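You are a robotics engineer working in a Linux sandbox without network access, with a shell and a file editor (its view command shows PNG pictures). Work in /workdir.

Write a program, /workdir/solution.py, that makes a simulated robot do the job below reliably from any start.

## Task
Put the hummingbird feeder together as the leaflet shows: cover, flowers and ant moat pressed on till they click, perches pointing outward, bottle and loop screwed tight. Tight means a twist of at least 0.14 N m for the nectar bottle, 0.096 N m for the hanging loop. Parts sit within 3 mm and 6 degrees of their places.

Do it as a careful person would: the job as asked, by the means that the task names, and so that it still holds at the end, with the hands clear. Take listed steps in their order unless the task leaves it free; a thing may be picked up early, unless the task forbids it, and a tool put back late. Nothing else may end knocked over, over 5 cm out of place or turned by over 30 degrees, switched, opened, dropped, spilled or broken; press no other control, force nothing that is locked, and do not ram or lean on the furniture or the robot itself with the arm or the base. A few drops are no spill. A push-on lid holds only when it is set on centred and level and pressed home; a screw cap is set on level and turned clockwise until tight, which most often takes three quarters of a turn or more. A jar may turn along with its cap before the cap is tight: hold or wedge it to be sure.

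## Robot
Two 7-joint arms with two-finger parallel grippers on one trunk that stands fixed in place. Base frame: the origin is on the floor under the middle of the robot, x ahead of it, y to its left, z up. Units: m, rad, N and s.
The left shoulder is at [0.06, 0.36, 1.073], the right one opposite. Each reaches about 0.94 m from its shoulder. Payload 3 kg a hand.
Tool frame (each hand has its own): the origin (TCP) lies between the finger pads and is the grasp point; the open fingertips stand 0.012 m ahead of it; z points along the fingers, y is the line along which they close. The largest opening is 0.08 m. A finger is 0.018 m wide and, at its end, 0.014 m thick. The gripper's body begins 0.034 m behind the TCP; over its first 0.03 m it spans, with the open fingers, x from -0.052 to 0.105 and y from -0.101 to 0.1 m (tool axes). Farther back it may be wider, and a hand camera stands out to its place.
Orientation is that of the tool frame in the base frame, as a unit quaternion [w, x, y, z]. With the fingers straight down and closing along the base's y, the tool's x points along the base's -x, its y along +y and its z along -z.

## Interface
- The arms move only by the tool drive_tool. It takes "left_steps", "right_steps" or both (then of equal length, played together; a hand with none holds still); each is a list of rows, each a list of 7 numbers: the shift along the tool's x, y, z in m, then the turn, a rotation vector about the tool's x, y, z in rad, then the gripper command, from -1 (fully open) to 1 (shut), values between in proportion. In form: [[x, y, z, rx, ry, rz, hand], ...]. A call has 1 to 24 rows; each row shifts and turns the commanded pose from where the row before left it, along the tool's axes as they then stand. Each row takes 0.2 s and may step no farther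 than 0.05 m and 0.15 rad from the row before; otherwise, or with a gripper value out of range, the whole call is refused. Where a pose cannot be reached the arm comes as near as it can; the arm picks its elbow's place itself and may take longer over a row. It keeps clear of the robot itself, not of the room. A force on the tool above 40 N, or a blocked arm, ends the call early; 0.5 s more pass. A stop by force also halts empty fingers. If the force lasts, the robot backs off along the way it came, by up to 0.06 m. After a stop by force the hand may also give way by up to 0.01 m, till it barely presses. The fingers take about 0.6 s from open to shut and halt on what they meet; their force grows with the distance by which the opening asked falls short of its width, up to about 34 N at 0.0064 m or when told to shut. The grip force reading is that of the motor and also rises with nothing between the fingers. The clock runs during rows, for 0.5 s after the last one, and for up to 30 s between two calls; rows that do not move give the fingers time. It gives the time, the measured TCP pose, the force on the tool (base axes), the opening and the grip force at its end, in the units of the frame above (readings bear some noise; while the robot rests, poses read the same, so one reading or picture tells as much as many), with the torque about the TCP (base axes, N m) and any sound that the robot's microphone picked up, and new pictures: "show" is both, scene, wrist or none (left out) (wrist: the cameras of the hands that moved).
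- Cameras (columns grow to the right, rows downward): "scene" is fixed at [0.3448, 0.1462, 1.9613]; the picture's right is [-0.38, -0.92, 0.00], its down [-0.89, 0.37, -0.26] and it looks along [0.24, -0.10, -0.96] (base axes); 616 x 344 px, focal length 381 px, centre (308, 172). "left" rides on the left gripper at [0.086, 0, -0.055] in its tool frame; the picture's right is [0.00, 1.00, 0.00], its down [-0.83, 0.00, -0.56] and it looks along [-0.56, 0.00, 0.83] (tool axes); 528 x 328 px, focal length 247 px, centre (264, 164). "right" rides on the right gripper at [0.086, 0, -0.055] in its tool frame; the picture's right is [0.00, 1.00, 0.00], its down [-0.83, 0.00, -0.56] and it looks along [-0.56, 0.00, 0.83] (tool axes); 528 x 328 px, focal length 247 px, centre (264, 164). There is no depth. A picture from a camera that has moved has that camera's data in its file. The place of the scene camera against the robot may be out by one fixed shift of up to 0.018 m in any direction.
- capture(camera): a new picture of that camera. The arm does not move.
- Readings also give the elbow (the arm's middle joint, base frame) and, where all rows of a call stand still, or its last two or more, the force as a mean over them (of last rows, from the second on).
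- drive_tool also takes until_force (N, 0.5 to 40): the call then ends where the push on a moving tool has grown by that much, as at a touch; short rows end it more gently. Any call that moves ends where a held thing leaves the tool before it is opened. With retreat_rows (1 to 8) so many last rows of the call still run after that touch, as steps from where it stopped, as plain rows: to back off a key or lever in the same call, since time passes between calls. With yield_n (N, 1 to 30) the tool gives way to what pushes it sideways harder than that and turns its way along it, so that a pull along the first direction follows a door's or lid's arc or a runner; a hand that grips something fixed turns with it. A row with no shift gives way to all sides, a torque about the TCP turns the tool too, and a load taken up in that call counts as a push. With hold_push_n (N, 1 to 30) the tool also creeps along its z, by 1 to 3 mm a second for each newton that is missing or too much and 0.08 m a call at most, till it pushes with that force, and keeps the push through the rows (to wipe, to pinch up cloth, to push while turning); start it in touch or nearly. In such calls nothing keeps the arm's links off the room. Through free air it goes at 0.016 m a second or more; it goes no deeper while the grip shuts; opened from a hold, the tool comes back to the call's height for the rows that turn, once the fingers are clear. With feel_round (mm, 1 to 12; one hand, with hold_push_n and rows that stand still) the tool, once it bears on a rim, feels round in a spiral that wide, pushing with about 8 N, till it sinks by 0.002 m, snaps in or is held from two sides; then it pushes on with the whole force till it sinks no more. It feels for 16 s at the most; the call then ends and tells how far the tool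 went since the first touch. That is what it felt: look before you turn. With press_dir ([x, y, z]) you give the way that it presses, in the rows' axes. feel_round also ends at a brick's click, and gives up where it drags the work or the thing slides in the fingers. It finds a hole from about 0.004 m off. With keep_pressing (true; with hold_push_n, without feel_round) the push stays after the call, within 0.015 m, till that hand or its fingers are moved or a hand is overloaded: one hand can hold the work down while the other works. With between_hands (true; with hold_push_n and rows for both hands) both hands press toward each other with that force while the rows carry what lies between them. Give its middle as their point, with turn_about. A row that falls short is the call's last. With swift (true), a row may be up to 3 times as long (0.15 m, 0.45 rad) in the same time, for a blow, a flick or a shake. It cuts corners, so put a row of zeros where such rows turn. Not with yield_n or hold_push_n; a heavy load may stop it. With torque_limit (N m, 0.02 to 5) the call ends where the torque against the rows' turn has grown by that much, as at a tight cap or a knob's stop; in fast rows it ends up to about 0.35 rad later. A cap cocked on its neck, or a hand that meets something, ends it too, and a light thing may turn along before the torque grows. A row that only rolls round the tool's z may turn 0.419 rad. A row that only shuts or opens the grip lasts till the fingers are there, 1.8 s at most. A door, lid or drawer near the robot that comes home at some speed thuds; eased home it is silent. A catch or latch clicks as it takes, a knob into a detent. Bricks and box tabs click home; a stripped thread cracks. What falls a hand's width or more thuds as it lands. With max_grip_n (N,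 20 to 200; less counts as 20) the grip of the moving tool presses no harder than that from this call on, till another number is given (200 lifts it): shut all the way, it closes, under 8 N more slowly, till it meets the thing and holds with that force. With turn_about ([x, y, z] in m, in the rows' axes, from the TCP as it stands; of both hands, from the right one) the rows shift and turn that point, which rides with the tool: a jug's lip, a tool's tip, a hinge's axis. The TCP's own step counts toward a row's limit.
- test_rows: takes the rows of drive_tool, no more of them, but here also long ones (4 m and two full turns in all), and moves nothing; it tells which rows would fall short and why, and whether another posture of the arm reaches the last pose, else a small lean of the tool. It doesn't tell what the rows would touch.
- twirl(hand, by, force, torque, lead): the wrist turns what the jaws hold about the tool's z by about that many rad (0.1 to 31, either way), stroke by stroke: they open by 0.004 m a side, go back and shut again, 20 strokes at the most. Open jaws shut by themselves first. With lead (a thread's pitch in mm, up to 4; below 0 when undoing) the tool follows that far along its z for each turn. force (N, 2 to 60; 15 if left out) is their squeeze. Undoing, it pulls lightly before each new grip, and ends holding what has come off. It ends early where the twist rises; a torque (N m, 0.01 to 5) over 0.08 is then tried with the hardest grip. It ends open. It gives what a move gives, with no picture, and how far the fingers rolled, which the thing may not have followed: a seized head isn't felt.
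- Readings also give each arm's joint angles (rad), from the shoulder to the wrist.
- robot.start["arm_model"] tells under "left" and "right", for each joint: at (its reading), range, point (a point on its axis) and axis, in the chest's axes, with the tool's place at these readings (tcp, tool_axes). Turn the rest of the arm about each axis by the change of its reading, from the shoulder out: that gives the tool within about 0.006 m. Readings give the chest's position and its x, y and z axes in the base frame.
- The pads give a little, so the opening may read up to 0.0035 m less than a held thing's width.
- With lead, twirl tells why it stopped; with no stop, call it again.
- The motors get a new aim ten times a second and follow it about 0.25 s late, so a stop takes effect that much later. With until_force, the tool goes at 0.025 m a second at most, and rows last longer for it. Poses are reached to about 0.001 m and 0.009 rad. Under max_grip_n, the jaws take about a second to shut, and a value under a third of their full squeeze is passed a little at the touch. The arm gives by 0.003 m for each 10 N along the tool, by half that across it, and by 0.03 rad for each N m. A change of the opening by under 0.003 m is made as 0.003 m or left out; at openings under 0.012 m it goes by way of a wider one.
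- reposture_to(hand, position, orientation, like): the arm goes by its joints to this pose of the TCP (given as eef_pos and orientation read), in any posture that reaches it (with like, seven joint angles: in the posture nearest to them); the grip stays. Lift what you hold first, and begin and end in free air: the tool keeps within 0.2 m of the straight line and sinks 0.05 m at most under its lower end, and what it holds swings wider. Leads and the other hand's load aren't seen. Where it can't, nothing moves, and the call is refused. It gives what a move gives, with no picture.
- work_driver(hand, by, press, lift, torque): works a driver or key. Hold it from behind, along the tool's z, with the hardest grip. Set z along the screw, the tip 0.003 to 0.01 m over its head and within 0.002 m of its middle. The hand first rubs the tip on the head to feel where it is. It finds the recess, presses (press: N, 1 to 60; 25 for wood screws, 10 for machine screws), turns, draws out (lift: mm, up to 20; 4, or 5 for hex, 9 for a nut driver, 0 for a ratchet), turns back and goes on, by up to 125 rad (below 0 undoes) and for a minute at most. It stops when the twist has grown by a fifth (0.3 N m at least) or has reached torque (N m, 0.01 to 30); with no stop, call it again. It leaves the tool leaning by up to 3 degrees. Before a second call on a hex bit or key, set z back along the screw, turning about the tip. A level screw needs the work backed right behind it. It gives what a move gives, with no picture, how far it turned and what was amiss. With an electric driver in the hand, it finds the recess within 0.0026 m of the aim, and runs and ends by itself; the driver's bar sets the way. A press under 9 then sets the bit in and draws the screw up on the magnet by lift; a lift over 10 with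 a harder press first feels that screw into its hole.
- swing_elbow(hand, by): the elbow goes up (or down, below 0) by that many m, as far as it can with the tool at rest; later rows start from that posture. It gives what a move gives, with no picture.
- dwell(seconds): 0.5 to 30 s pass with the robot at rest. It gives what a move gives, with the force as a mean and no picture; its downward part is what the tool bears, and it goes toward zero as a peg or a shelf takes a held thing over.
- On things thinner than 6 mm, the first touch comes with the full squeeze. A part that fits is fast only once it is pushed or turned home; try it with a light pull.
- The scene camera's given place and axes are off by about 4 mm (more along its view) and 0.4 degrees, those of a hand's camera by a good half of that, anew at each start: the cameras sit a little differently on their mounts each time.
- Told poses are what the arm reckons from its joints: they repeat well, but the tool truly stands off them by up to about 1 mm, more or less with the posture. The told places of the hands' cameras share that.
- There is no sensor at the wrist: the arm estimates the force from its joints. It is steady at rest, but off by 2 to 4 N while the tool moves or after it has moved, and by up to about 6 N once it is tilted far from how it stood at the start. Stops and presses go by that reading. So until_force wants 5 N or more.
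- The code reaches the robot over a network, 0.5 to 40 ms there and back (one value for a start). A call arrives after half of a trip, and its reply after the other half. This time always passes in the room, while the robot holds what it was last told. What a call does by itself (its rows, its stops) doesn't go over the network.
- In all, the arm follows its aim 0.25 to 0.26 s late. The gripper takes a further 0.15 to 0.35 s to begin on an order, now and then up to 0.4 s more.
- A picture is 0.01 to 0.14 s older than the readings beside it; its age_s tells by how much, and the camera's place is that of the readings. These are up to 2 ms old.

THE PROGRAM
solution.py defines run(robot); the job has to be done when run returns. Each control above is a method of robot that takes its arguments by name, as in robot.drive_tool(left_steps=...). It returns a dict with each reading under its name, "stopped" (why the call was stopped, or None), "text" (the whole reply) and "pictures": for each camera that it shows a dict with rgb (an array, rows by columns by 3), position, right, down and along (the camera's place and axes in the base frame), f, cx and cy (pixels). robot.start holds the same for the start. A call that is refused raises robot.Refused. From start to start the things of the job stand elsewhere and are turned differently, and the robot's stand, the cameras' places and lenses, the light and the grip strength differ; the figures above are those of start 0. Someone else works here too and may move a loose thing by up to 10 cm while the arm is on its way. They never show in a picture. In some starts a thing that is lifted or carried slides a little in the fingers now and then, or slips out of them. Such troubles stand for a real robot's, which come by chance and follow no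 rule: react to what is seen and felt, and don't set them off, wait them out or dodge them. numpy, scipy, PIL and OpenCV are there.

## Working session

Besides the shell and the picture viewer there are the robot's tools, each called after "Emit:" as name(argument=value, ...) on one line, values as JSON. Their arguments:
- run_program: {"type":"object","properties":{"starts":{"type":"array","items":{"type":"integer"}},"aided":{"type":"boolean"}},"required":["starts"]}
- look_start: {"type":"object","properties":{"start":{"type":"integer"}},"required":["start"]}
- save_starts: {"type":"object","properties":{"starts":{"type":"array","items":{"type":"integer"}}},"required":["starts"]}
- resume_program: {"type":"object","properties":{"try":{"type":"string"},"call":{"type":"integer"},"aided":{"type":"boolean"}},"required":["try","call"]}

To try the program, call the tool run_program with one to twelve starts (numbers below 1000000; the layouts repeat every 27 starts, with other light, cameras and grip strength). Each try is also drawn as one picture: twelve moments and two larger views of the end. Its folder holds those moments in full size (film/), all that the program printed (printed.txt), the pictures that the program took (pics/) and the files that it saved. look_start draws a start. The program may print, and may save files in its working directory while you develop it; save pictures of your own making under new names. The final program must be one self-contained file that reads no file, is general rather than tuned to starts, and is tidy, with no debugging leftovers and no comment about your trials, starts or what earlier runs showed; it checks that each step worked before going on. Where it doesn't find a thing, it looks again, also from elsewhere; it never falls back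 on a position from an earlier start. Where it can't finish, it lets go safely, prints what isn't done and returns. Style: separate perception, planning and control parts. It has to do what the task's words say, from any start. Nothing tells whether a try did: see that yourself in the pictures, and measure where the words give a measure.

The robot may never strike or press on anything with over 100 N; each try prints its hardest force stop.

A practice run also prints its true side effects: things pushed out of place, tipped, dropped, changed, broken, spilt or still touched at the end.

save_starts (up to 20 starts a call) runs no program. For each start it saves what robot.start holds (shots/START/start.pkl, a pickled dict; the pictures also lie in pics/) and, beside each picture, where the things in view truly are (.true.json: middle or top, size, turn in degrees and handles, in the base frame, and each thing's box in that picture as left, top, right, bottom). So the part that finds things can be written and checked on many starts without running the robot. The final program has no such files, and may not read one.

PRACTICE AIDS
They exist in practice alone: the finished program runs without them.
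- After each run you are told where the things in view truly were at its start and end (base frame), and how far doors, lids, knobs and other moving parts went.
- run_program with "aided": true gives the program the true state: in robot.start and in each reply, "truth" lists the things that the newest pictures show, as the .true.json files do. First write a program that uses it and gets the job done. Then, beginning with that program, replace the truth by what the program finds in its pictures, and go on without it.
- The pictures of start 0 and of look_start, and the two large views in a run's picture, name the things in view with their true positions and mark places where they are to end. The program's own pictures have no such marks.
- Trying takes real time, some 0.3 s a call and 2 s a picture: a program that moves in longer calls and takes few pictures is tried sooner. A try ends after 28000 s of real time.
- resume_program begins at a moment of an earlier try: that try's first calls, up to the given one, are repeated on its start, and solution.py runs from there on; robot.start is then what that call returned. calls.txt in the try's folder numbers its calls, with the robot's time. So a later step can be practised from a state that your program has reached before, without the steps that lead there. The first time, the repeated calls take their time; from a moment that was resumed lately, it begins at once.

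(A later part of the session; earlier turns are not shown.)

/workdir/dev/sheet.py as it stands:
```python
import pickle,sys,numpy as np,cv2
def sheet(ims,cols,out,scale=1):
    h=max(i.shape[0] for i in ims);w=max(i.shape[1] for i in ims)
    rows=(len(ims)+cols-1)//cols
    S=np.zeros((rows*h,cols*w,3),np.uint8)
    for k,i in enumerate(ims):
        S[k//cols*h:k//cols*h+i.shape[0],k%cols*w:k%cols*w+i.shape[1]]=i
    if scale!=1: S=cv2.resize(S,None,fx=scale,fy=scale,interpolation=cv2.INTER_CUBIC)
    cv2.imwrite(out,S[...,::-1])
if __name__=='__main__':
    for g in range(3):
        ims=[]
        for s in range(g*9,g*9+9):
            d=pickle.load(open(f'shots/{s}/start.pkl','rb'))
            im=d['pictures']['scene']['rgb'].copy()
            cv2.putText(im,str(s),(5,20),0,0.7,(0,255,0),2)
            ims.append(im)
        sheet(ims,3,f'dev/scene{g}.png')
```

Emit:
run_program(starts=[112,113,114,115,116,117,118,119,120,121,122,123], aided=false)

```text
start 112: the program ran to its end; ended at 1973 s after 1163 calls; force stops 1, the hardest at 67 N; side effects: none; picture: runs/051_start112/film.png
truly, at the start (base frame, m): feeder base middle [0.947, -0.181, 0.898], turned -153.0 degrees; feeder perch middle [0.762, 0.234, 0.893], turned -45.0 degrees; feeder perch middle [0.766, 0.424, 0.893], turned 102.0 degrees; feeder perch middle [0.748, 0.357, 0.893], turned -11.0 degrees; feeder perch middle [0.659, 0.435, 0.893], turned -70.0 degrees; feeder cover middle [0.715, 0.07, 0.898], turned -64.0 degrees; feeder flower middle [0.645, 0.195, 0.892], turned 130.0 degrees; feeder flower middle [0.702, 0.188, 0.892], turned -121.0 degrees; feeder flower middle [0.671, 0.275, 0.892], turned 170.0 degrees; feeder flower middle [0.657,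 0.321, 0.892], turned 88.0 degrees; nectar bottle middle [0.837, -0.369, 0.913], turned 170.0 degrees; ant moat middle [0.707, -0.133, 0.902], turned -5.0 degrees; hanging loop middle [0.798, -0.116, 0.893], turned -90.0 degrees; feeder leaflet middle [0.92, 0.26, 1.018], turned -90.0 degrees; gift tag drawer middle [0.758, -0.193, 0.754], slid to 0.0 (shut 0.0, open 0.28)
truly, at the end (base frame, m): feeder base middle [0.713, -0.004, 0.898], turned -133.0 degrees; feeder perch middle [0.772, -0.07, 0.893], turned 10.0 degrees; feeder perch middle [0.771, 0.059, 0.899], turned 49.0 degrees; feeder perch middle [0.656, -0.066, 0.899], turned -131.0 degrees; feeder perch middle [0.651, 0.053, 0.899], turned 139.0 degrees; feeder cover middle [0.713, -0.004, 0.92], turned -42.0 degrees; feeder flower middle [0.679, 0.027, 0.923], turned -153.0 degrees; feeder flower middle [0.748, -0.035, 0.923], turned -5.0 degrees; feeder flower middle [0.682, -0.038, 0.923], turned 137.0 degrees; feeder flower middle [0.745, 0.031, 0.923], turned 49.0 degrees; nectar bottle middle [0.713, -0.004, 0.976], turned -119.0 degrees; ant moat middle [0.713, -0.004, 1.042], turned 21.0 degrees; hanging loop middle [0.713, -0.004, 1.071], turned 147.0 degrees
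truly, parts that move: gift tag drawer slides from 0 (shut) to 280 (open) mm: 0 at the start, 0 to 0 on the way, 0 at the end; ribbon drawer slides from 0 (shut) to 280 (open) mm: 0 at the start, 0 to 0 on the way, 0 at the end; streamer drawer slides from 0 (shut) to 280 (open) mm: 0 at the start, 0 to 0 on the way, 0 at the end; balloon drawer slides from 0 (shut) to 280 (open) mm: 0 at the start, 0 to 0 on the way, 0 at the end
Setback: a part has slipped out of the right hand. Looking again.
Setback: a part has slipped out of the right hand. Looking again.
Setback: something is in the way of the loop. Looking again.
Setback: a part has slipped out of the left hand. Looking again.
Setback: the flower has shifted between the fingers. Looking again.
Setback: the feeder is not where it was. Looking again.
Setback: the perch is not seen in its place. Looking again.
Setback: no arm can get the perch to its place. Looking again.
Setback: no arm can get the perch to its place. Looking again.
Setback: no arm can get the perch to its place. Looking again.
Setback: no arm can get the perch to its place. Looking again.
Setback: no arm can get the perch to its place. Looking again.
Setback: no arm can get the perch to its place. Looking again.
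Setback: no arm can get the perch to its place. Looking again.
Setback: no arm can get the perch to its place. Looking again.
Setback: no arm can get the perch to its place. Looking again.
Setback: no arm can get the perch to its place. Looking again.
Setback: no arm can get the perch to its place. Looking again.
Giving up: no arm can get the perch to its place. Not done: perch.

start 113: the program ran to its end; ended at 1322 s after 735 calls; force stops 0; side effects: none; picture: runs/051_start113/film.png
truly, at the start (base frame, m): feeder base middle [0.764, -0.27, 0.898], turned -49.0 degrees; feeder perch middle [0.78, 0.061, 0.893], turned 7.0 degrees; feeder perch middle [0.659, 0.242, 0.893], turned -93.0 degrees; feeder perch middle [0.751, 0.211, 0.893], turned -78.0 degrees; feeder perch middle [0.757, 0.332, 0.893], turned 158.0 degrees; feeder cover middle [0.734, -0.064, 0.898], turned -101.0 degrees; feeder flower middle [0.696, 0.296, 0.892], turned -24.0 degrees; feeder flower middle [0.727, 0.043, 0.892], turned -104.0 degrees; feeder flower middle [0.674, 0.078, 0.892], turned -34.0 degrees; feeder flower middle [0.654, 0.164, 0.892], turned -88.0 degrees; nectar bottle middle [0.885, -0.458, 0.913], turned 153.0 degrees; ant moat middle [0.735, -0.457, 0.902], turned 40.0 degrees; hanging loop middle [0.941, -0.261, 0.893], turned -83.0 degrees; feeder leaflet middle [0.922, 0.142, 1.018], turned -90.0 degrees; ribbon drawer middle [0.758, 0.153, 0.754], slid to 0.0 (shut 0.0, open 0.28)
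truly, at the end (base frame, m): feeder base middle [0.723, -0.302, 0.898], turned 48.0 degrees; feeder perch middle [0.661, -0.246, 0.899], turned 138.0 degrees; feeder perch middle [0.787, -0.359, 0.899], turned -39.0 degrees; feeder perch middle [0.666, -0.364, 0.899], turned -134.0 degrees; feeder perch middle [0.78, -0.239, 0.899], turned 50.0 degrees; feeder cover middle [0.723, -0.302, 0.92], turned -42.0 degrees; feeder flower middle [0.689, -0.271, 0.923], turned 70.0 degrees; feeder flower middle [0.692, -0.337, 0.923], turned 137.0 degrees; feeder flower middle [0.758, -0.334, 0.923], turned -78.0 degrees; feeder flower middle [0.754, -0.268, 0.923], turned -78.0 degrees; nectar bottle middle [0.723, -0.302, 0.976], turned -142.0 degrees; ant moat middle [0.723, -0.302, 1.042], turned 64.0 degrees; hanging loop middle [0.723, -0.302, 1.071], turned 149.0 degrees
truly, parts that move: ribbon drawer slides from 0 (shut) to 280 (open) mm: 0 at the start, 0 to 0 on the way, 0 at the end; gift tag drawer slides from 0 (shut) to 280 (open) mm: 0 at the start, 0 to 0 on the way, 0 at the end; streamer drawer slides from 0 (shut) to 280 (open) mm: 0 at the start, 0 to 0 on the way, 0 at the end; balloon drawer slides from 0 (shut) to 280 (open) mm: 0 at the start, 0 to 0 on the way, 0 at the end
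The feeder is put together.

start 114: the program ran to its end; ended at 1066 s after 613 calls; force stops 0; side effects: none; picture: runs/051_start114/film.png
truly, at the start (base frame, m): feeder base middle [0.706, -0.239, 0.898], turned -169.0 degrees; feeder perch middle [0.87, -0.139, 0.893], turned 43.0 degrees; feeder perch middle [0.687, 0.241, 0.893], turned -173.0 degrees; feeder perch middle [0.623, 0.25, 0.893], turned -89.0 degrees; feeder perch middle [0.659, 0.073, 0.893], turned -127.0 degrees; feeder cover middle [0.624, -0.035, 0.898], turned 86.0 degrees; feeder flower middle [0.543, 0.358, 0.892], turned -7.0 degrees; feeder flower middle [0.677, 0.134, 0.892], turned 107.0 degrees; feeder flower middle [0.641, 0.337, 0.892], turned -158.0 degrees; feeder flower middle [0.541, 0.147, 0.892], turned 86.0 degrees; nectar bottle middle [0.813, -0.389, 0.913], turned -8.0 degrees; ant moat middle [0.707, -0.481, 0.902], turned 44.0 degrees; hanging loop middle [0.566, -0.266, 0.893], turned -45.0 degrees; feeder leaflet middle [0.82, 0.16, 1.018], turned -90.0 degrees; ribbon drawer middle [0.658, 0.153, 0.754], slid to 0.0 (shut 0.0, open 0.28)
truly, at the end (base frame, m): feeder base middle [0.614, -0.101, 0.898], turned -31.0 degrees; feeder perch middle [0.687, -0.145, 0.899], turned -30.0 degrees; feeder perch middle [0.657, -0.029, 0.899], turned 61.0 degrees; feeder perch middle [0.541, -0.058, 0.899], turned 150.0 degrees; feeder perch middle [0.571, -0.174, 0.899], turned -119.0 degrees; feeder cover middle [0.614, -0.101, 0.92], turned -121.0 degrees; feeder flower middle [0.654, -0.125, 0.923], turned 97.0 degrees; feeder flower middle [0.574, -0.078, 0.923], turned 97.0 degrees; feeder flower middle [0.638, -0.061, 0.923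], turned 95.0 degrees; feeder flower middle [0.591, -0.142, 0.923], turned -51.0 degrees; nectar bottle middle [0.614, -0.101, 0.976], turned 104.0 degrees; ant moat middle [0.614, -0.101, 1.042], turned 45.0 degrees; hanging loop middle [0.614, -0.101, 1.071], turned 179.0 degrees
truly, parts that move: ribbon drawer slides from 0 (shut) to 280 (open) mm: 0 at the start, 0 to 0 on the way, 0 at the end; gift tag drawer slides from 0 (shut) to 280 (open) mm: 0 at the start, 0 to 0 on the way, 0 at the end; streamer drawer slides from 0 (shut) to 280 (open) mm: 0 at the start, 0 to 0 on the way, 0 at the end; balloon drawer slides from 0 (shut) to 280 (open) mm: 0 at the start, 0 to 0 on the way, 0 at the end
The feeder is put together.

start 115: the program ran to its end; ended at 1268 s after 699 calls; force stops 1, the hardest at 42 N; side effects: none; picture: runs/051_start115/film.png
truly, at the start (base frame, m): feeder base middle [0.647, -0.28, 0.898], turned -110.0 degrees; feeder perch middle [0.674, 0.043, 0.893], turned 75.0 degrees; feeder perch middle [0.666, 0.202, 0.893], turned -106.0 degrees; feeder perch middle [0.62, 0.309, 0.893], turned 110.0 degrees; feeder perch middle [0.635, 0.386, 0.893], turned 134.0 degrees; feeder cover middle [0.621, -0.08, 0.898], turned -108.0 degrees; feeder flower middle [0.617, 0.104, 0.892], turned -89.0 degrees; feeder flower middle [0.556, 0.103, 0.892], turned -69.0 degrees; feeder flower middle [0.558, 0.242, 0.892], turned 45.0 degrees; feeder flower middle [0.56, 0.309, 0.892], turned 35.0 degrees; nectar bottle middle [0.829, -0.165, 0.913], turned -130.0 degrees; ant moat middle [0.872, -0.393, 0.902], turned 60.0 degrees; hanging loop middle [0.796, -0.264, 0.893], turned -171.0 degrees; feeder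 leaflet middle [0.82, 0.21, 1.018], turned -90.0 degrees
truly, at the end (base frame, m): feeder base middle [0.634, -0.092, 0.898], turned 59.0 degrees; feeder perch middle [0.707, -0.136, 0.899], turned -29.0 degrees; feeder perch middle [0.591, -0.165, 0.899], turned -119.0 degrees; feeder perch middle [0.678, -0.02, 0.899], turned 61.0 degrees; feeder perch middle [0.562, -0.048, 0.899], turned 147.0 degrees; feeder cover middle [0.634, -0.092, 0.92], turned 58.0 degrees; feeder flower middle [0.659, -0.053, 0.923], turned 168.0 degrees; feeder flower middle [0.61, -0.132, 0.923], turned 23.0 degrees; feeder flower middle [0.674, -0.117, 0.923], turned 98.0 degrees; feeder flower middle [0.595, -0.068, 0.923], turned 96.0 degrees; nectar bottle middle [0.634, -0.092, 0.976], turned 114.0 degrees; ant moat middle [0.634, -0.092, 1.042], turned -12.0 degrees; hanging loop middle [0.634, -0.092, 1.071], turned 163.0 degrees
truly, parts that move: gift tag drawer slides from 0 (shut) to 280 (open) mm: 0 at the start, 0 to 0 on the way, 0 at the end; streamer drawer slides from 0 (shut) to 280 (open) mm: 0 at the start, 0 to 0 on the way, 0 at the end; ribbon drawer slides from 0 (shut) to 280 (open) mm: 0 at the start, 0 to 0 on the way, 0 at the end; balloon drawer slides from 0 (shut) to 280 (open) mm: 0 at the start, 0 to 0 on the way, 0 at the end
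Setback: the flower has shifted between the fingers. Looking again.
The feeder is put together.

start 116: the program ran to its end; ended at 1462 s after 820 calls; force stops 0; side effects: none; picture: runs/051_start116/film.png
truly, at the start (base frame, m): feeder base middle [0.729, -0.16, 0.898], turned -96.0 degrees; feeder perch middle [0.599, 0.153, 0.893], turned -79.0 degrees; feeder perch middle [0.589, 0.241, 0.893], turned -167.0 degrees; feeder perch middle [0.601, 0.33, 0.893], turned 84.0 degrees; feeder perch middle [0.567, 0.404, 0.893], turned -111.0 degrees; feeder cover middle [0.578, 0.02, 0.898], turned 81.0 degrees; feeder flower middle [0.543, 0.129, 0.892], turned 5.0 degrees; feeder flower middle [0.508, 0.18, 0.892], turned 60.0 degrees; feeder flower middle [0.496, 0.328, 0.892], turned -79.0 degrees; feeder flower middle [0.632, 0.395, 0.892], turned 84.0 degrees; nectar bottle middle [0.838, -0.412, 0.913], turned -124.0 degrees; ant moat middle [0.491, -0.105, 0.902], turned 154.0 degrees; hanging loop middle [0.538, -0.404, 0.893], turned 88.0 degrees; feeder leaflet middle [0.77, 0.21, 1.018], turned -90.0 degrees; gift tag drawer middle [0.608, -0.243, 0.754], slid to 0.0 (shut 0.0, open 0.28); ribbon drawer middle [0.608, 0.203, 0.754], slid to 0.0 (shut 0.0, open 0.28)
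truly, at the end (base frame, m): feeder base middle [0.576, -0.086, 0.898], turned 154.0 degrees; feeder perch middle [0.653, -0.123, 0.899], turned -26.0 degrees; feeder perch middle [0.614, -0.011, 0.899], turned 62.0 degrees; feeder perch middle [0.539, -0.162, 0.899], turned -115.0 degrees; feeder perch middle [0.501, -0.048, 0.899], turned 153.0 degrees; feeder cover middle [0.576, -0.086, 0.92], turned 64.0 degrees; feeder flower middle [0.556, -0.128, 0.923], turned 64.0 degrees; feeder flower middle [0.535, -0.066, 0.923], turned 63.0 degrees; feeder flower middle [0.618, -0.106, 0.923], turned -173.0 degrees; feeder flower middle [0.597, -0.044, 0.923], turned -5.0 degrees; nectar bottle middle [0.576, -0.086, 0.976], turned -111.0 degrees; ant moat middle [0.576, -0.086, 1.042], turned -43.0 degrees; hanging loop middle [0.576, -0.086, 1.071], turned 176.0 degrees; feeder leaflet middle [0.77, 0.21, 1.018], turned -90.0 degrees
truly, parts that move: gift tag drawer slides from 0 (shut) to 280 (open) mm: 0 at the start, 0 to 0 on the way, 0 at the end; ribbon drawer slides from 0 (shut) to 280 (open) mm: 0 at the start, 0 to 0 on the way, 0 at the end; streamer drawer slides from 0 (shut) to 280 (open) mm: 0 at the start, 0 to 0 on the way, 0 at the end; balloon drawer slides from 0 (shut) to 280 (open) mm: 0 at the start, 0 to 0 on the way, 0 at the end
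Setback: a part has slipped out of the right hand. Looking again.
Setback: a part has slipped out of the right hand. Looking again.
Setback: the moat is not where it was. Looking again.
The feeder is put together.

start 117: the program ran to its end; ended at 1592 s after 874 calls; force stops 0; side effects: none; picture: runs/051_start117/film.png
truly, at the start (base frame, m): feeder base middle [0.652, -0.174, 0.898], turned 3.0 degrees; feeder perch middle [0.671, 0.136, 0.893], turned 3.0 degrees; feeder perch middle [0.845, -0.146, 0.893], turned -176.0 degrees; feeder perch middle [0.669, 0.274, 0.893], turned 178.0 degrees; feeder perch middle [0.677, 0.354, 0.893], turned 129.0 degrees; feeder cover middle [0.612, 0.023, 0.898], turned 172.0 degrees; feeder flower middle [0.645, 0.2, 0.892], turned -73.0 degrees; feeder flower middle [0.565, 0.134, 0.892], turned -54.0 degrees; feeder flower middle [0.61, 0.312, 0.892], turned 159.0 degrees; feeder flower middle [0.547, 0.289, 0.892], turned 41.0 degrees; nectar bottle middle [0.628, -0.436, 0.913], turned 21.0 degrees; ant moat middle [0.861, -0.372, 0.902], turned 25.0 degrees; hanging loop middle [0.792, -0.289, 0.893], turned 64.0 degrees; feeder leaflet middle [0.82, 0.16, 1.018], turned -90.0 degrees
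truly, at the end (base frame, m): feeder base middle [0.618, -0.065, 0.898], turned -32.0 degrees; feeder perch middle [0.547, -0.02, 0.899], turned 148.0 degrees; feeder perch middle [0.574, -0.137, 0.899], turned -120.0 degrees; feeder perch middle [0.663, 0.006, 0.899], turned 57.0 degrees; feeder perch middle [0.69, -0.11, 0.899], turned -34.0 degrees; feeder cover middle [0.618, -0.065, 0.92], turned 148.0 degrees; feeder flower middle [0.643, -0.025, 0.923], turned -156.0 degrees; feeder flower middle [0.579, -0.04, 0.923], turned -159.0 degrees; feeder flower middle [0.594, -0.104, 0.923], turned -158.0 degrees; feeder flower middle [0.658, -0.089, 0.923], turned 55.0 degrees; nectar bottle middle [0.618, -0.065, 0.976], turned -107.0 degrees; ant moat middle [0.618, -0.065, 1.042], turned 83.0 degrees; hanging loop middle [0.618, -0.065, 1.071], turned 178.0 degrees
truly, parts that move: gift tag drawer slides from 0 (shut) to 280 (open) mm: 0 at the start, 0 to 0 on the way, 0 at the end; ribbon drawer slides from 0 (shut) to 280 (open) mm: 0 at the start, 0 to 0 on the way, 0 at the end; streamer drawer slides from 0 (shut) to 280 (open) mm: 0 at the start, 0 to 0 on the way, 0 at the end; balloon drawer slides from 0 (shut) to 280 (open) mm: 0 at the start, 0 to 0 on the way, 0 at the end; candle drawer slides from 0 (shut) to 280 (open) mm: 0 at the start, 0 to 0 on the way, 0 at the end
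Setback: a part has slipped out of the left hand. Looking again.
Setback: a part has slipped out of the right hand. Looking again.
Setback: a part has slipped out of the left hand. Looking again.
The feeder is put together.

start 118: the program ran to its end; ended at 1395 s after 761 calls; force stops 0; side effects: none; picture: runs/051_start118/film.png
truly, at the start (base frame, m): feeder base middle [0.83, -0.27, 0.898], turned 141.0 degrees; feeder perch middle [0.858, -0.087, 0.893], turned -57.0 degrees; feeder perch middle [0.724, 0.197, 0.893], turned -54.0 degrees; feeder perch middle [0.771, -0.112, 0.893], turned -25.0 degrees; feeder perch middle [0.598, 0.129, 0.893], turned -106.0 degrees; feeder cover middle [0.625, -0.045, 0.898], turned 112.0 degrees; feeder flower middle [0.659, 0.175, 0.892], turned 180.0 degrees; feeder flower middle [0.71, 0.259, 0.892], turned -1.0 degrees; feeder flower middle [0.704, 0.317, 0.892], turned 162.0 degrees; feeder flower middle [0.714, 0.37, 0.892], turned -164.0 degrees; nectar bottle middle [0.642, -0.42, 0.913], turned -73.0 degrees; ant moat middle [0.851, -0.446, 0.902], turned 151.0 degrees; hanging loop middle [0.672, -0.213, 0.893], turned 174.0 degrees; feeder leaflet middle [0.868, 0.164, 1.018], turned -90.0 degrees; gift tag drawer middle [0.708, -0.293, 0.754], slid to 0.0 (shut 0.0, open 0.28); ribbon drawer middle [0.708, 0.153, 0.754], slid to 0.0 (shut 0.0, open 0.28)
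truly, at the end (base frame, m): feeder base middle [0.662, -0.012, 0.898], turned 134.0 degrees; feeder perch middle [0.721, -0.073, 0.899], turned -45.0 degrees; feeder perch middle [0.601, -0.071, 0.899], turned -136.0 degrees; feeder perch middle [0.603, 0.048, 0.899], turned 133.0 degrees; feeder cover middle [0.662, -0.012, 0.92], turned 135.0 degrees; feeder flower middle [0.695, -0.045, 0.923], turned -80.0 degrees; feeder flower middle [0.628, 0.02, 0.923], turned -9.0 degrees; feeder flower middle [0.629, -0.046, 0.923], turned -7.0 degrees; feeder flower middle [0.694, 0.021, 0.923], turned 64.0 degrees; nectar bottle middle [0.662, -0.012, 0.976], turned -120.0 degrees; ant moat middle [0.662, -0.012, 1.042], turned -163.0 degrees; hanging loop middle [0.662, -0.012, 1.071], turned 148.0 degrees
truly, parts that move: gift tag drawer slides from 0 (shut) to 280 (open) mm: 0 at the start, 0 to 0 on the way, 0 at the end; ribbon drawer slides from 0 (shut) to 280 (open) mm: 0 at the start, 0 to 0 on the way, 0 at the end; streamer drawer slides from 0 (shut) to 280 (open) mm: 0 at the start, 0 to 0 on the way, 0 at the end; balloon drawer slides from 0 (shut) to 280 (open) mm: 0 at the start, 0 to 0 on the way, 0 at the end
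The feeder is put together.

start 119: the program ran to its end; ended at 1535 s after 811 calls; force stops 0; side effects: none; picture: runs/051_start119/film.png
truly, at the start (base frame, m): feeder base middle [0.743, -0.271, 0.898], turned -160.0 degrees; feeder perch middle [0.739, 0.113, 0.893], turned 177.0 degrees; feeder perch middle [0.74, 0.175, 0.893], turned -176.0 degrees; feeder perch middle [0.678, 0.154, 0.893], turned -167.0 degrees; feeder perch middle [0.713, 0.246, 0.893], turned -78.0 degrees; feeder cover middle [0.722, -0.04, 0.898], turned -72.0 degrees; feeder flower middle [0.794, 0.122, 0.892], turned 17.0 degrees; feeder flower middle [0.779, 0.303, 0.892], turned -81.0 degrees; feeder flower middle [0.643, 0.264, 0.892], turned 55.0 degrees; feeder flower middle [0.685, 0.336, 0.892], turned -22.0 degrees; nectar bottle middle [0.963, -0.176, 0.913], turned -109.0 degrees; ant moat middle [0.844, -0.433, 0.902], turned 81.0 degrees; hanging loop middle [0.908, -0.329, 0.893], turned 13.0 degrees; feeder leaflet middle [0.92, 0.16, 1.018], turned -90.0 degrees
truly, at the end (base frame, m): feeder base middle [0.719, 0.002, 0.898], turned 29.0 degrees; feeder perch middle [0.645, -0.039, 0.899], turned -151.0 degrees; feeder perch middle [0.793, 0.042, 0.899], turned 26.0 degrees; feeder perch middle [0.678, 0.076, 0.899], turned 118.0 degrees; feeder perch middle [0.759, -0.072, 0.899], turned -61.0 degrees; feeder cover middle [0.719, 0.002, 0.92], turned -151.0 degrees; feeder flower middle [0.697, 0.043, 0.923], turned 99.0 degrees; feeder flower middle [0.741, -0.039, 0.923], turned -112.0 degrees; feeder flower middle [0.678, -0.021, 0.923], turned 29.0 degrees; feeder flower middle [0.76, 0.024, 0.923], turned -41.0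 degrees; nectar bottle middle [0.719, 0.002, 0.976], turned -9.0 degrees; ant moat middle [0.719, 0.002, 1.042], turned -52.0 degrees; hanging loop middle [0.719, 0.002, 1.071], turned 107.0 degrees
truly, parts that move: gift tag drawer slides from 0 (shut) to 280 (open) mm: 0 at the start, 0 to 0 on the way, 0 at the end; streamer drawer slides from 0 (shut) to 280 (open) mm: 0 at the start, 0 to 0 on the way, 0 at the end; ribbon drawer slides from 0 (shut) to 280 (open) mm: 0 at the start, 0 to 0 on the way, 0 at the end; balloon drawer slides from 0 (shut) to 280 (open) mm: 0 at the start, 0 to 0 on the way, 0 at the end
Setback: the fingers missed the flower. Looking again.
Setback: something is in the way at the perch. Looking again.
The feeder is put together.

start 120: the program ran to its end; ended at 1276 s after 718 calls; force stops 0; side effects: none; picture: runs/051_start120/film.png
truly, at the start (base frame, m): feeder base middle [0.655, -0.288, 0.898], turned 91.0 degrees; feeder perch middle [0.637, 0.087, 0.893], turned -99.0 degrees; feeder perch middle [0.81, -0.238, 0.893], turned 159.0 degrees; feeder perch middle [0.617, 0.186, 0.893], turned -93.0 degrees; feeder perch middle [0.617, 0.31, 0.893], turned -30.0 degrees; feeder cover middle [0.548, -0.024, 0.898], turned 87.0 degrees; feeder flower middle [0.554, 0.101, 0.892], turned -107.0 degrees; feeder flower middle [0.542, 0.159, 0.892], turned -60.0 degrees; feeder flower middle [0.603, 0.245, 0.892], turned -170.0 degrees; feeder flower middle [0.547, 0.24, 0.892], turned 121.0 degrees; nectar bottle middle [0.774, -0.459, 0.913], turned 144.0 degrees; ant moat middle [0.625, -0.461, 0.902], turned -24.0 degrees; hanging loop middle [0.522, -0.231, 0.893], turned -32.0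 degrees; feeder leaflet middle [0.77, 0.16, 1.018], turned -90.0 degrees; ribbon drawer middle [0.608, 0.153, 0.754], slid to 0.0 (shut 0.0, open 0.28); gift tag drawer middle [0.608, -0.293, 0.754], slid to 0.0 (shut 0.0, open 0.28)
truly, at the end (base frame, m): feeder base middle [0.547, -0.082, 0.898], turned 154.0 degrees; feeder perch middle [0.623, -0.12, 0.899], turned -26.0 degrees; feeder perch middle [0.51, -0.158, 0.899], turned -115.0 degrees; feeder perch middle [0.585, -0.006, 0.899], turned 63.0 degrees; feeder perch middle [0.471, -0.045, 0.899], turned 154.0 degrees; feeder cover middle [0.547, -0.082, 0.92], turned 155.0 degrees; feeder flower middle [0.567, -0.04, 0.923], turned -61.0 degrees; feeder flower middle [0.59, -0.102, 0.923], turned 84.0 degrees; feeder flower middle [0.505, -0.062, 0.923], turned 155.0 degrees; feeder flower middle [0.528, -0.124, 0.923], turned 152.0 degrees; nectar bottle middle [0.547, -0.082, 0.976], turned -88.0 degrees; ant moat middle [0.547, -0.082, 1.042], turned 167.0 degrees; hanging loop middle [0.547, -0.082, 1.071], turned -149.0 degrees
truly, parts that move: ribbon drawer slides from 0 (shut) to 280 (open) mm: 0 at the start, 0 to 0 on the way, 0 at the end; gift tag drawer slides from 0 (shut) to 280 (open) mm: 0 at the start, 0 to 0 on the way, 0 at the end; streamer drawer slides from 0 (shut) to 280 (open) mm: 0 at the start, 0 to 0 on the way, 0 at the end; balloon drawer slides from 0 (shut) to 280 (open) mm: 0 at the start, 0 to 0 on the way, 0 at the end
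Setback: the fingers missed the perch. Looking again.
Setback: a part has slipped out of the right hand. Looking again.
The feeder is put together.

start 121: the program ran to its end; ended at 1304 s after 719 calls; force stops 0; side effects: none; picture: runs/051_start121/film.png
truly, at the start (base frame, m): feeder base middle [0.844, -0.333, 0.898], turned 171.0 degrees; feeder perch middle [0.636, 0.142, 0.893], turned -105.0 degrees; feeder perch middle [0.694, 0.108, 0.893], turned -176.0 degrees; feeder perch middle [0.661, 0.256, 0.893], turned 23.0 degrees; feeder perch middle [0.701, 0.172, 0.893], turned -3.0 degrees; feeder cover middle [0.636, -0.208, 0.898], turned -148.0 degrees; feeder flower middle [0.671, 0.024, 0.892], turned -88.0 degrees; feeder flower middle [0.827, -0.21, 0.892], turned -83.0 degrees; feeder flower middle [0.649, -0.035, 0.892], turned 5.0 degrees; feeder flower middle [0.599, 0.084, 0.892], turned 44.0 degrees; nectar bottle middle [0.933, -0.5, 0.913], turned -142.0 degrees; ant moat middle [0.674, -0.366, 0.902], turned 88.0 degrees; hanging loop middle [0.789, -0.507, 0.893], turned -110.0 degrees; feeder leaflet middle [0.87, 0.06, 1.018], turned -90.0 degrees; ribbon drawer middle [0.708, 0.053, 0.754], slid to 0.0 (shut 0.0, open 0.28)
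truly, at the end (base frame, m): feeder base middle [0.682, -0.434, 0.898], turned 138.0 degrees; feeder perch middle [0.619, -0.378, 0.899], turned 139.0 degrees; feeder perch middle [0.626, -0.496, 0.899], turned -133.0 degrees; feeder perch middle [0.746, -0.49, 0.899], turned -41.0 degrees; feeder perch middle [0.738, -0.371, 0.899], turned 50.0 degrees; feeder cover middle [0.682, -0.434, 0.92], turned 139.0 degrees; feeder flower middle [0.713, -0.399, 0.923], turned -21.0 degrees; feeder flower middle [0.717, -0.464, 0.923], turned -167.0 degrees; feeder flower middle [0.652, -0.469, 0.923], turned 49.0 degrees; feeder flower middle [0.647, -0.403, 0.923], turned 48.0 degrees; nectar bottle middle [0.682, -0.434, 0.976], turned -178.0 degrees; ant moat middle [0.682, -0.434, 1.042], turned 134.0 degrees; hanging loop middle [0.682, -0.434, 1.071], turned -42.0 degrees
truly, parts that move: ribbon drawer slides from 0 (shut) to 280 (open) mm: 0 at the start, 0 to 0 on the way, 0 at the end; gift tag drawer slides from 0 (shut) to 280 (open) mm: 0 at the start, 0 to 0 on the way, 0 at the end; streamer drawer slides from 0 (shut) to 280 (open) mm: 0 at the start, 0 to 0 on the way, 0 at the end; balloon drawer slides from 0 (shut) to 280 (open) mm: 0 at the start, 0 to 0 on the way, 0 at the end
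Setback: the bottle is not where it was. Looking again.
The feeder is put together.

start 122: the program ran to its end; ended at 1290 s after 704 calls; force stops 0; side effects: none; picture: runs/051_start122/film.png
truly, at the start (base frame, m): feeder base middle [0.705, -0.183, 0.898], turned 1.0 degrees; feeder perch middle [0.63, 0.398, 0.893], turned 8.0 degrees; feeder perch middle [0.655, 0.155, 0.893], turned -80.0 degrees; feeder perch middle [0.61, 0.219, 0.893], turned 75.0 degrees; feeder perch middle [0.657, 0.292, 0.893], turned -127.0 degrees; feeder cover middle [0.58, 0.013, 0.898], turned 29.0 degrees; feeder flower middle [0.549, 0.159, 0.892], turned -107.0 degrees; feeder flower middle [0.597, 0.278, 0.892], turned -163.0 degrees; feeder flower middle [0.541, 0.278, 0.892], turned 5.0 degrees; feeder flower middle [0.56, 0.366, 0.892], turned 98.0 degrees; nectar bottle middle [0.855, -0.193, 0.913], turned -115.0 degrees; ant moat middle [0.709, -0.329, 0.902], turned -84.0 degrees; hanging loop middle [0.608, -0.372, 0.893], turned -169.0 degrees; feeder leaflet middle [0.82, 0.21, 1.018], turned -90.0 degrees; ribbon drawer middle [0.658, 0.203, 0.754], slid to 0.0 (shut 0.0, open 0.28); gift tag drawer middle [0.658, -0.243, 0.754], slid to 0.0 (shut 0.0, open 0.28)
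truly, at the end (base frame, m): feeder base middle [0.643, -0.094, 0.898], turned 150.0 degrees; feeder perch middle [0.569, -0.053, 0.899], turned 152.0 degrees; feeder perch middle [0.601, -0.167, 0.899], turned -119.0 degrees; feeder perch middle [0.685, -0.02, 0.899], turned 62.0 degrees; feeder perch middle [0.717, -0.136, 0.899], turned -31.0 degrees; feeder cover middle [0.643, -0.094, 0.92], turned 151.0 degrees; feeder flower middle [0.621, -0.135, 0.923], turned 96.0 degrees; feeder flower middle [0.666, -0.054, 0.923], turned 97.0 degrees; feeder flower middle [0.684, -0.117, 0.923], turned 100.0 degrees; feeder flower middle [0.603, -0.072, 0.923], turned 168.0 degrees; nectar bottle middle [0.643, -0.094, 0.976], turned 118.0 degrees; ant moat middle [0.643, -0.094, 1.042], turned -85.0 degrees; hanging loop middle [0.643, -0.094, 1.071], turned 179.0 degrees
truly, parts that move: ribbon drawer slides from 0 (shut) to 280 (open) mm: 0 at the start, 0 to 0 on the way, 0 at the end; gift tag drawer slides from 0 (shut) to 280 (open) mm: 0 at the start, 0 to 0 on the way, 0 at the end; streamer drawer slides from 0 (shut) to 280 (open) mm: 0 at the start, 0 to 0 on the way, 0 at the end; balloon drawer slides from 0 (shut) to 280 (open) mm: 0 at the start, 0 to 0 on the way, 0 at the end
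The feeder is put together.

start 123: the program ran to its end; ended at 1601 s after 830 calls; force stops 0; side effects: none; picture: runs/051_start123/film.png
truly, at the start (base frame, m): feeder base middle [0.797, -0.24, 0.898], turned -110.0 degrees; feeder perch middle [0.727, 0.035, 0.893], turned -159.0 degrees; feeder perch middle [0.685, 0.186, 0.893], turned 18.0 degrees; feeder perch middle [0.628, 0.247, 0.893], turned 171.0 degrees; feeder perch middle [0.669, 0.308, 0.893], turned 66.0 degrees; feeder cover middle [0.611, -0.027, 0.898], turned 84.0 degrees; feeder flower middle [0.646, 0.078, 0.892], turned -131.0 degrees; feeder flower middle [0.739, 0.153, 0.892], turned -96.0 degrees; feeder flower middle [0.594, 0.125, 0.892], turned 97.0 degrees; feeder flower middle [0.597, 0.333, 0.892], turned -46.0 degrees; nectar bottle middle [0.752, -0.439, 0.913], turned -74.0 degrees; ant moat middle [0.619, -0.352, 0.902], turned 37.0 degrees; hanging loop middle [0.611, -0.179, 0.893], turned 136.0 degrees; feeder leaflet middle [0.87, 0.16, 1.018], turned -90.0 degrees; ribbon drawer middle [0.708, 0.153, 0.754], slid to 0.0 (shut 0.0, open 0.28)
truly, at the end (base frame, m): feeder base middle [0.659, -0.004, 0.898], turned -140.0 degrees; feeder perch middle [0.594, -0.058, 0.899], turned -140.0 degrees; feeder perch middle [0.604, 0.061, 0.899], turned 131.0 degrees; feeder perch middle [0.724, 0.05, 0.899], turned 40.0 degrees; feeder perch middle [0.713, -0.069, 0.899], turned -48.0 degrees; feeder cover middle [0.659, -0.004, 0.92], turned -50.0 degrees; feeder flower middle [0.629, 0.031, 0.923], turned -14.0 degrees; feeder flower middle [0.694, 0.026, 0.923], turned 130.0 degrees; feeder flower middle [0.689, -0.04, 0.923],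 turned 131.0 degrees; feeder flower middle [0.623, -0.034, 0.923], turned -12.0 degrees; nectar bottle middle [0.659, -0.004, 0.976], turned -125.0 degrees
truly, parts that move: ribbon drawer slides from 0 (shut) to 280 (open) mm: 0 at the start, 0 to 0 on the way, 0 at the end; gift tag drawer slides from 0 (shut) to 280 (open) mm: 0 at the start, 0 to 0 on the way, 0 at the end; streamer drawer slides from 0 (shut) to 280 (open) mm: 0 at the start, 0 to 0 on the way, 0 at the end; balloon drawer slides from 0 (shut) to 280 (open) mm: 0 at the start, 0 to 0 on the way, 0 at the end
Setback: the perch is not where it was. Looking again.
The feeder is put together.
```

```bash
cd /workdir/dev; cat last.py; cat lastscrew.py; ls ../runs/051_start118 ../runs/051_start118/film; cmp ../solution.py solution_051.py && echo same
```

```text
import sys,glob,cv2,numpy as np
from sheet import sheet
ims=[]
for r in sys.argv[2:]:
    fs=sorted(glob.glob(f'/workdir/runs/{r}/pics/*.png'),key=lambda f:int(f.split('/')[-1].split('_')[0]))[-int(sys.argv[1]):]
    for f in fs:
        im=cv2.imread(f)[...,::-1].copy(); im=(255*(im/255.)**0.7).astype(np.uint8); cv2.putText(im,r+' '+f.split('/')[-1],(5,15),0,0.5,(255,0,0)); ims.append(im)
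sheet(ims,int(sys.argv[1]),'/workdir/dev/a.png',1)
import sys,glob,json,cv2,numpy as np
from sheet import sheet
ims=[]
for r in sys.argv[1:]:
    fs=sorted(glob.glob(f'/workdir/runs/{r}/pics/*.png'),key=lambda f:int(f.split('/')[-1].split('_')[0]))
    js=[json.load(open(f[:-3]+'json')) for f in fs]
    k=max(i for i,j in enumerate(js) if abs(j['along'][2]+0.827)<0.01 and abs(j['position'][2]-1.138)<0.006)
    for f in (fs[k],fs[k+1]):
        im=cv2.imread(f)[...,::-1].copy(); im=(255*(im/255.)**0.6).astype(np.uint8); cv2.putText(im,r+' '+f.split('/')[-1],(5,15),0,0.5,(255,0,0)); ims.append(im)
sheet(ims,2,'/workdir/dev/a.png',1.2)
../runs/051_start118:
calls.txt
film
film.png
pics
printed.txt
solution.py

../runs/051_start118/film:
00_0s.png
01_56s.png
02_109s.png
03_153s.png
04_223s.png
05_316s.png
06_494s.png
07_676s.png
08_836s.png
09_1010s.png
10_1253s.png
11_1395s.png
same
```

View /workdir/runs/051_start118/film.png

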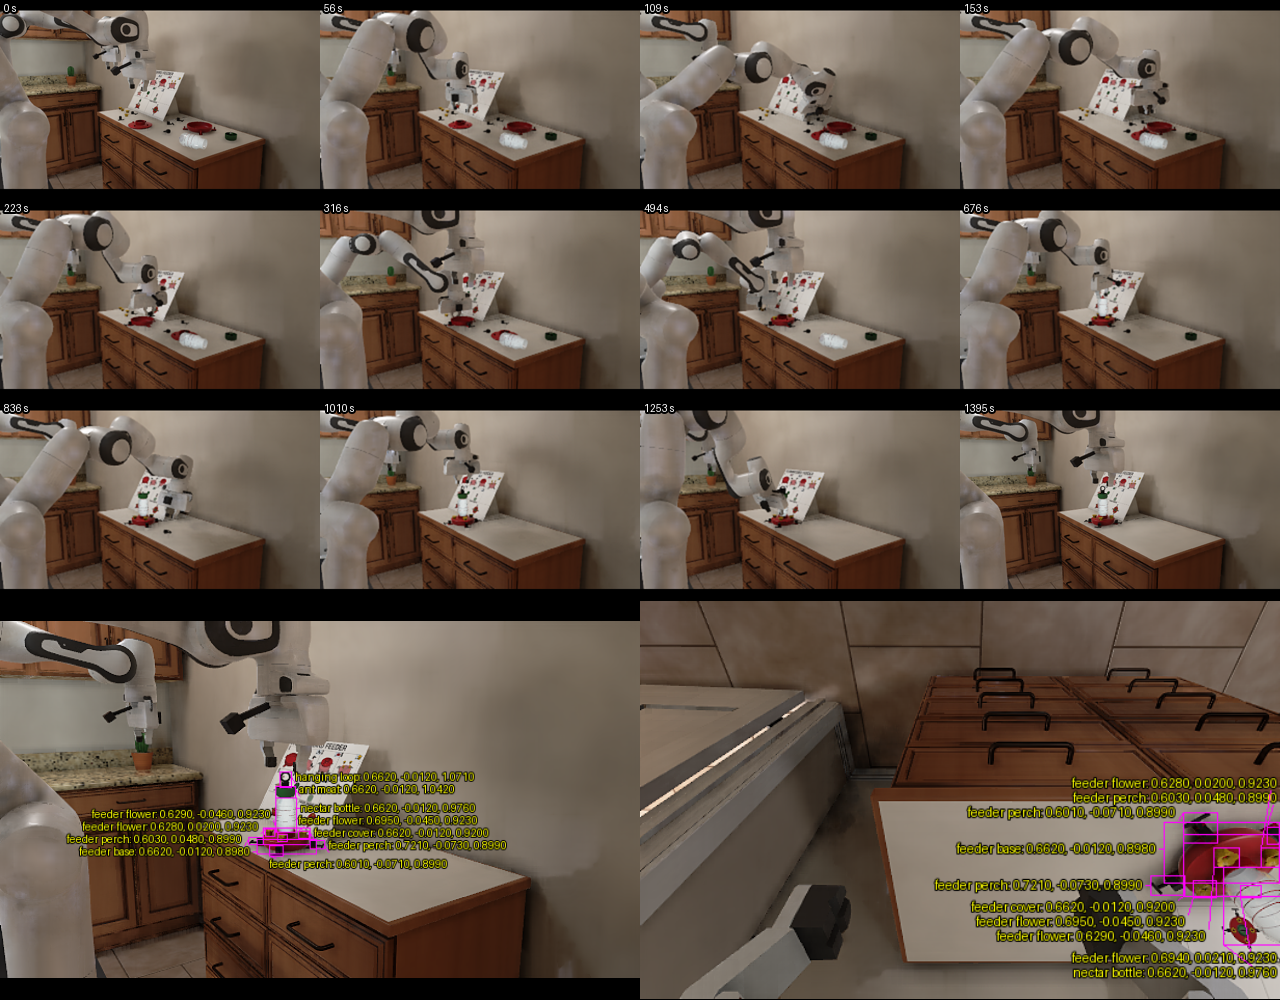

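View /workdir/runs/051_start123/film.png

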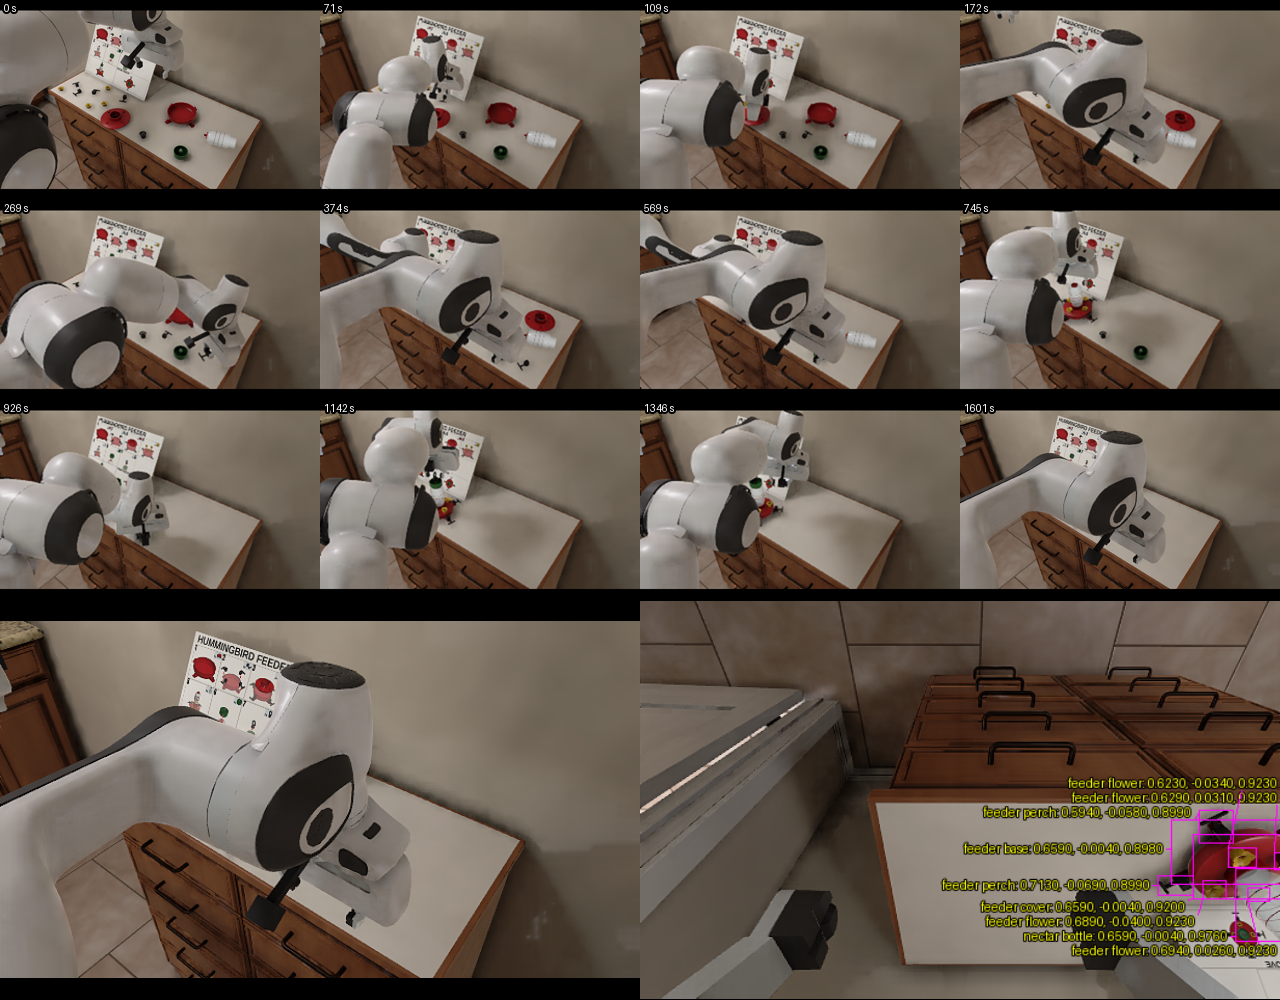

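```bash
cd /workdir/dev; python last.py 4 051_start118 && python - <<'E'
import cv2
a=cv2.imread('/workdir/dev/a.png'); h,w=a.shape[:2]
import numpy as np
cv2.imwrite('/workdir/dev/b.png',np.vstack([a[:,:w//2],a[:,w//2:w//2*2]]))
E
python lastscrew.py 051_start123 051_start122
```

```text
(no output)
```

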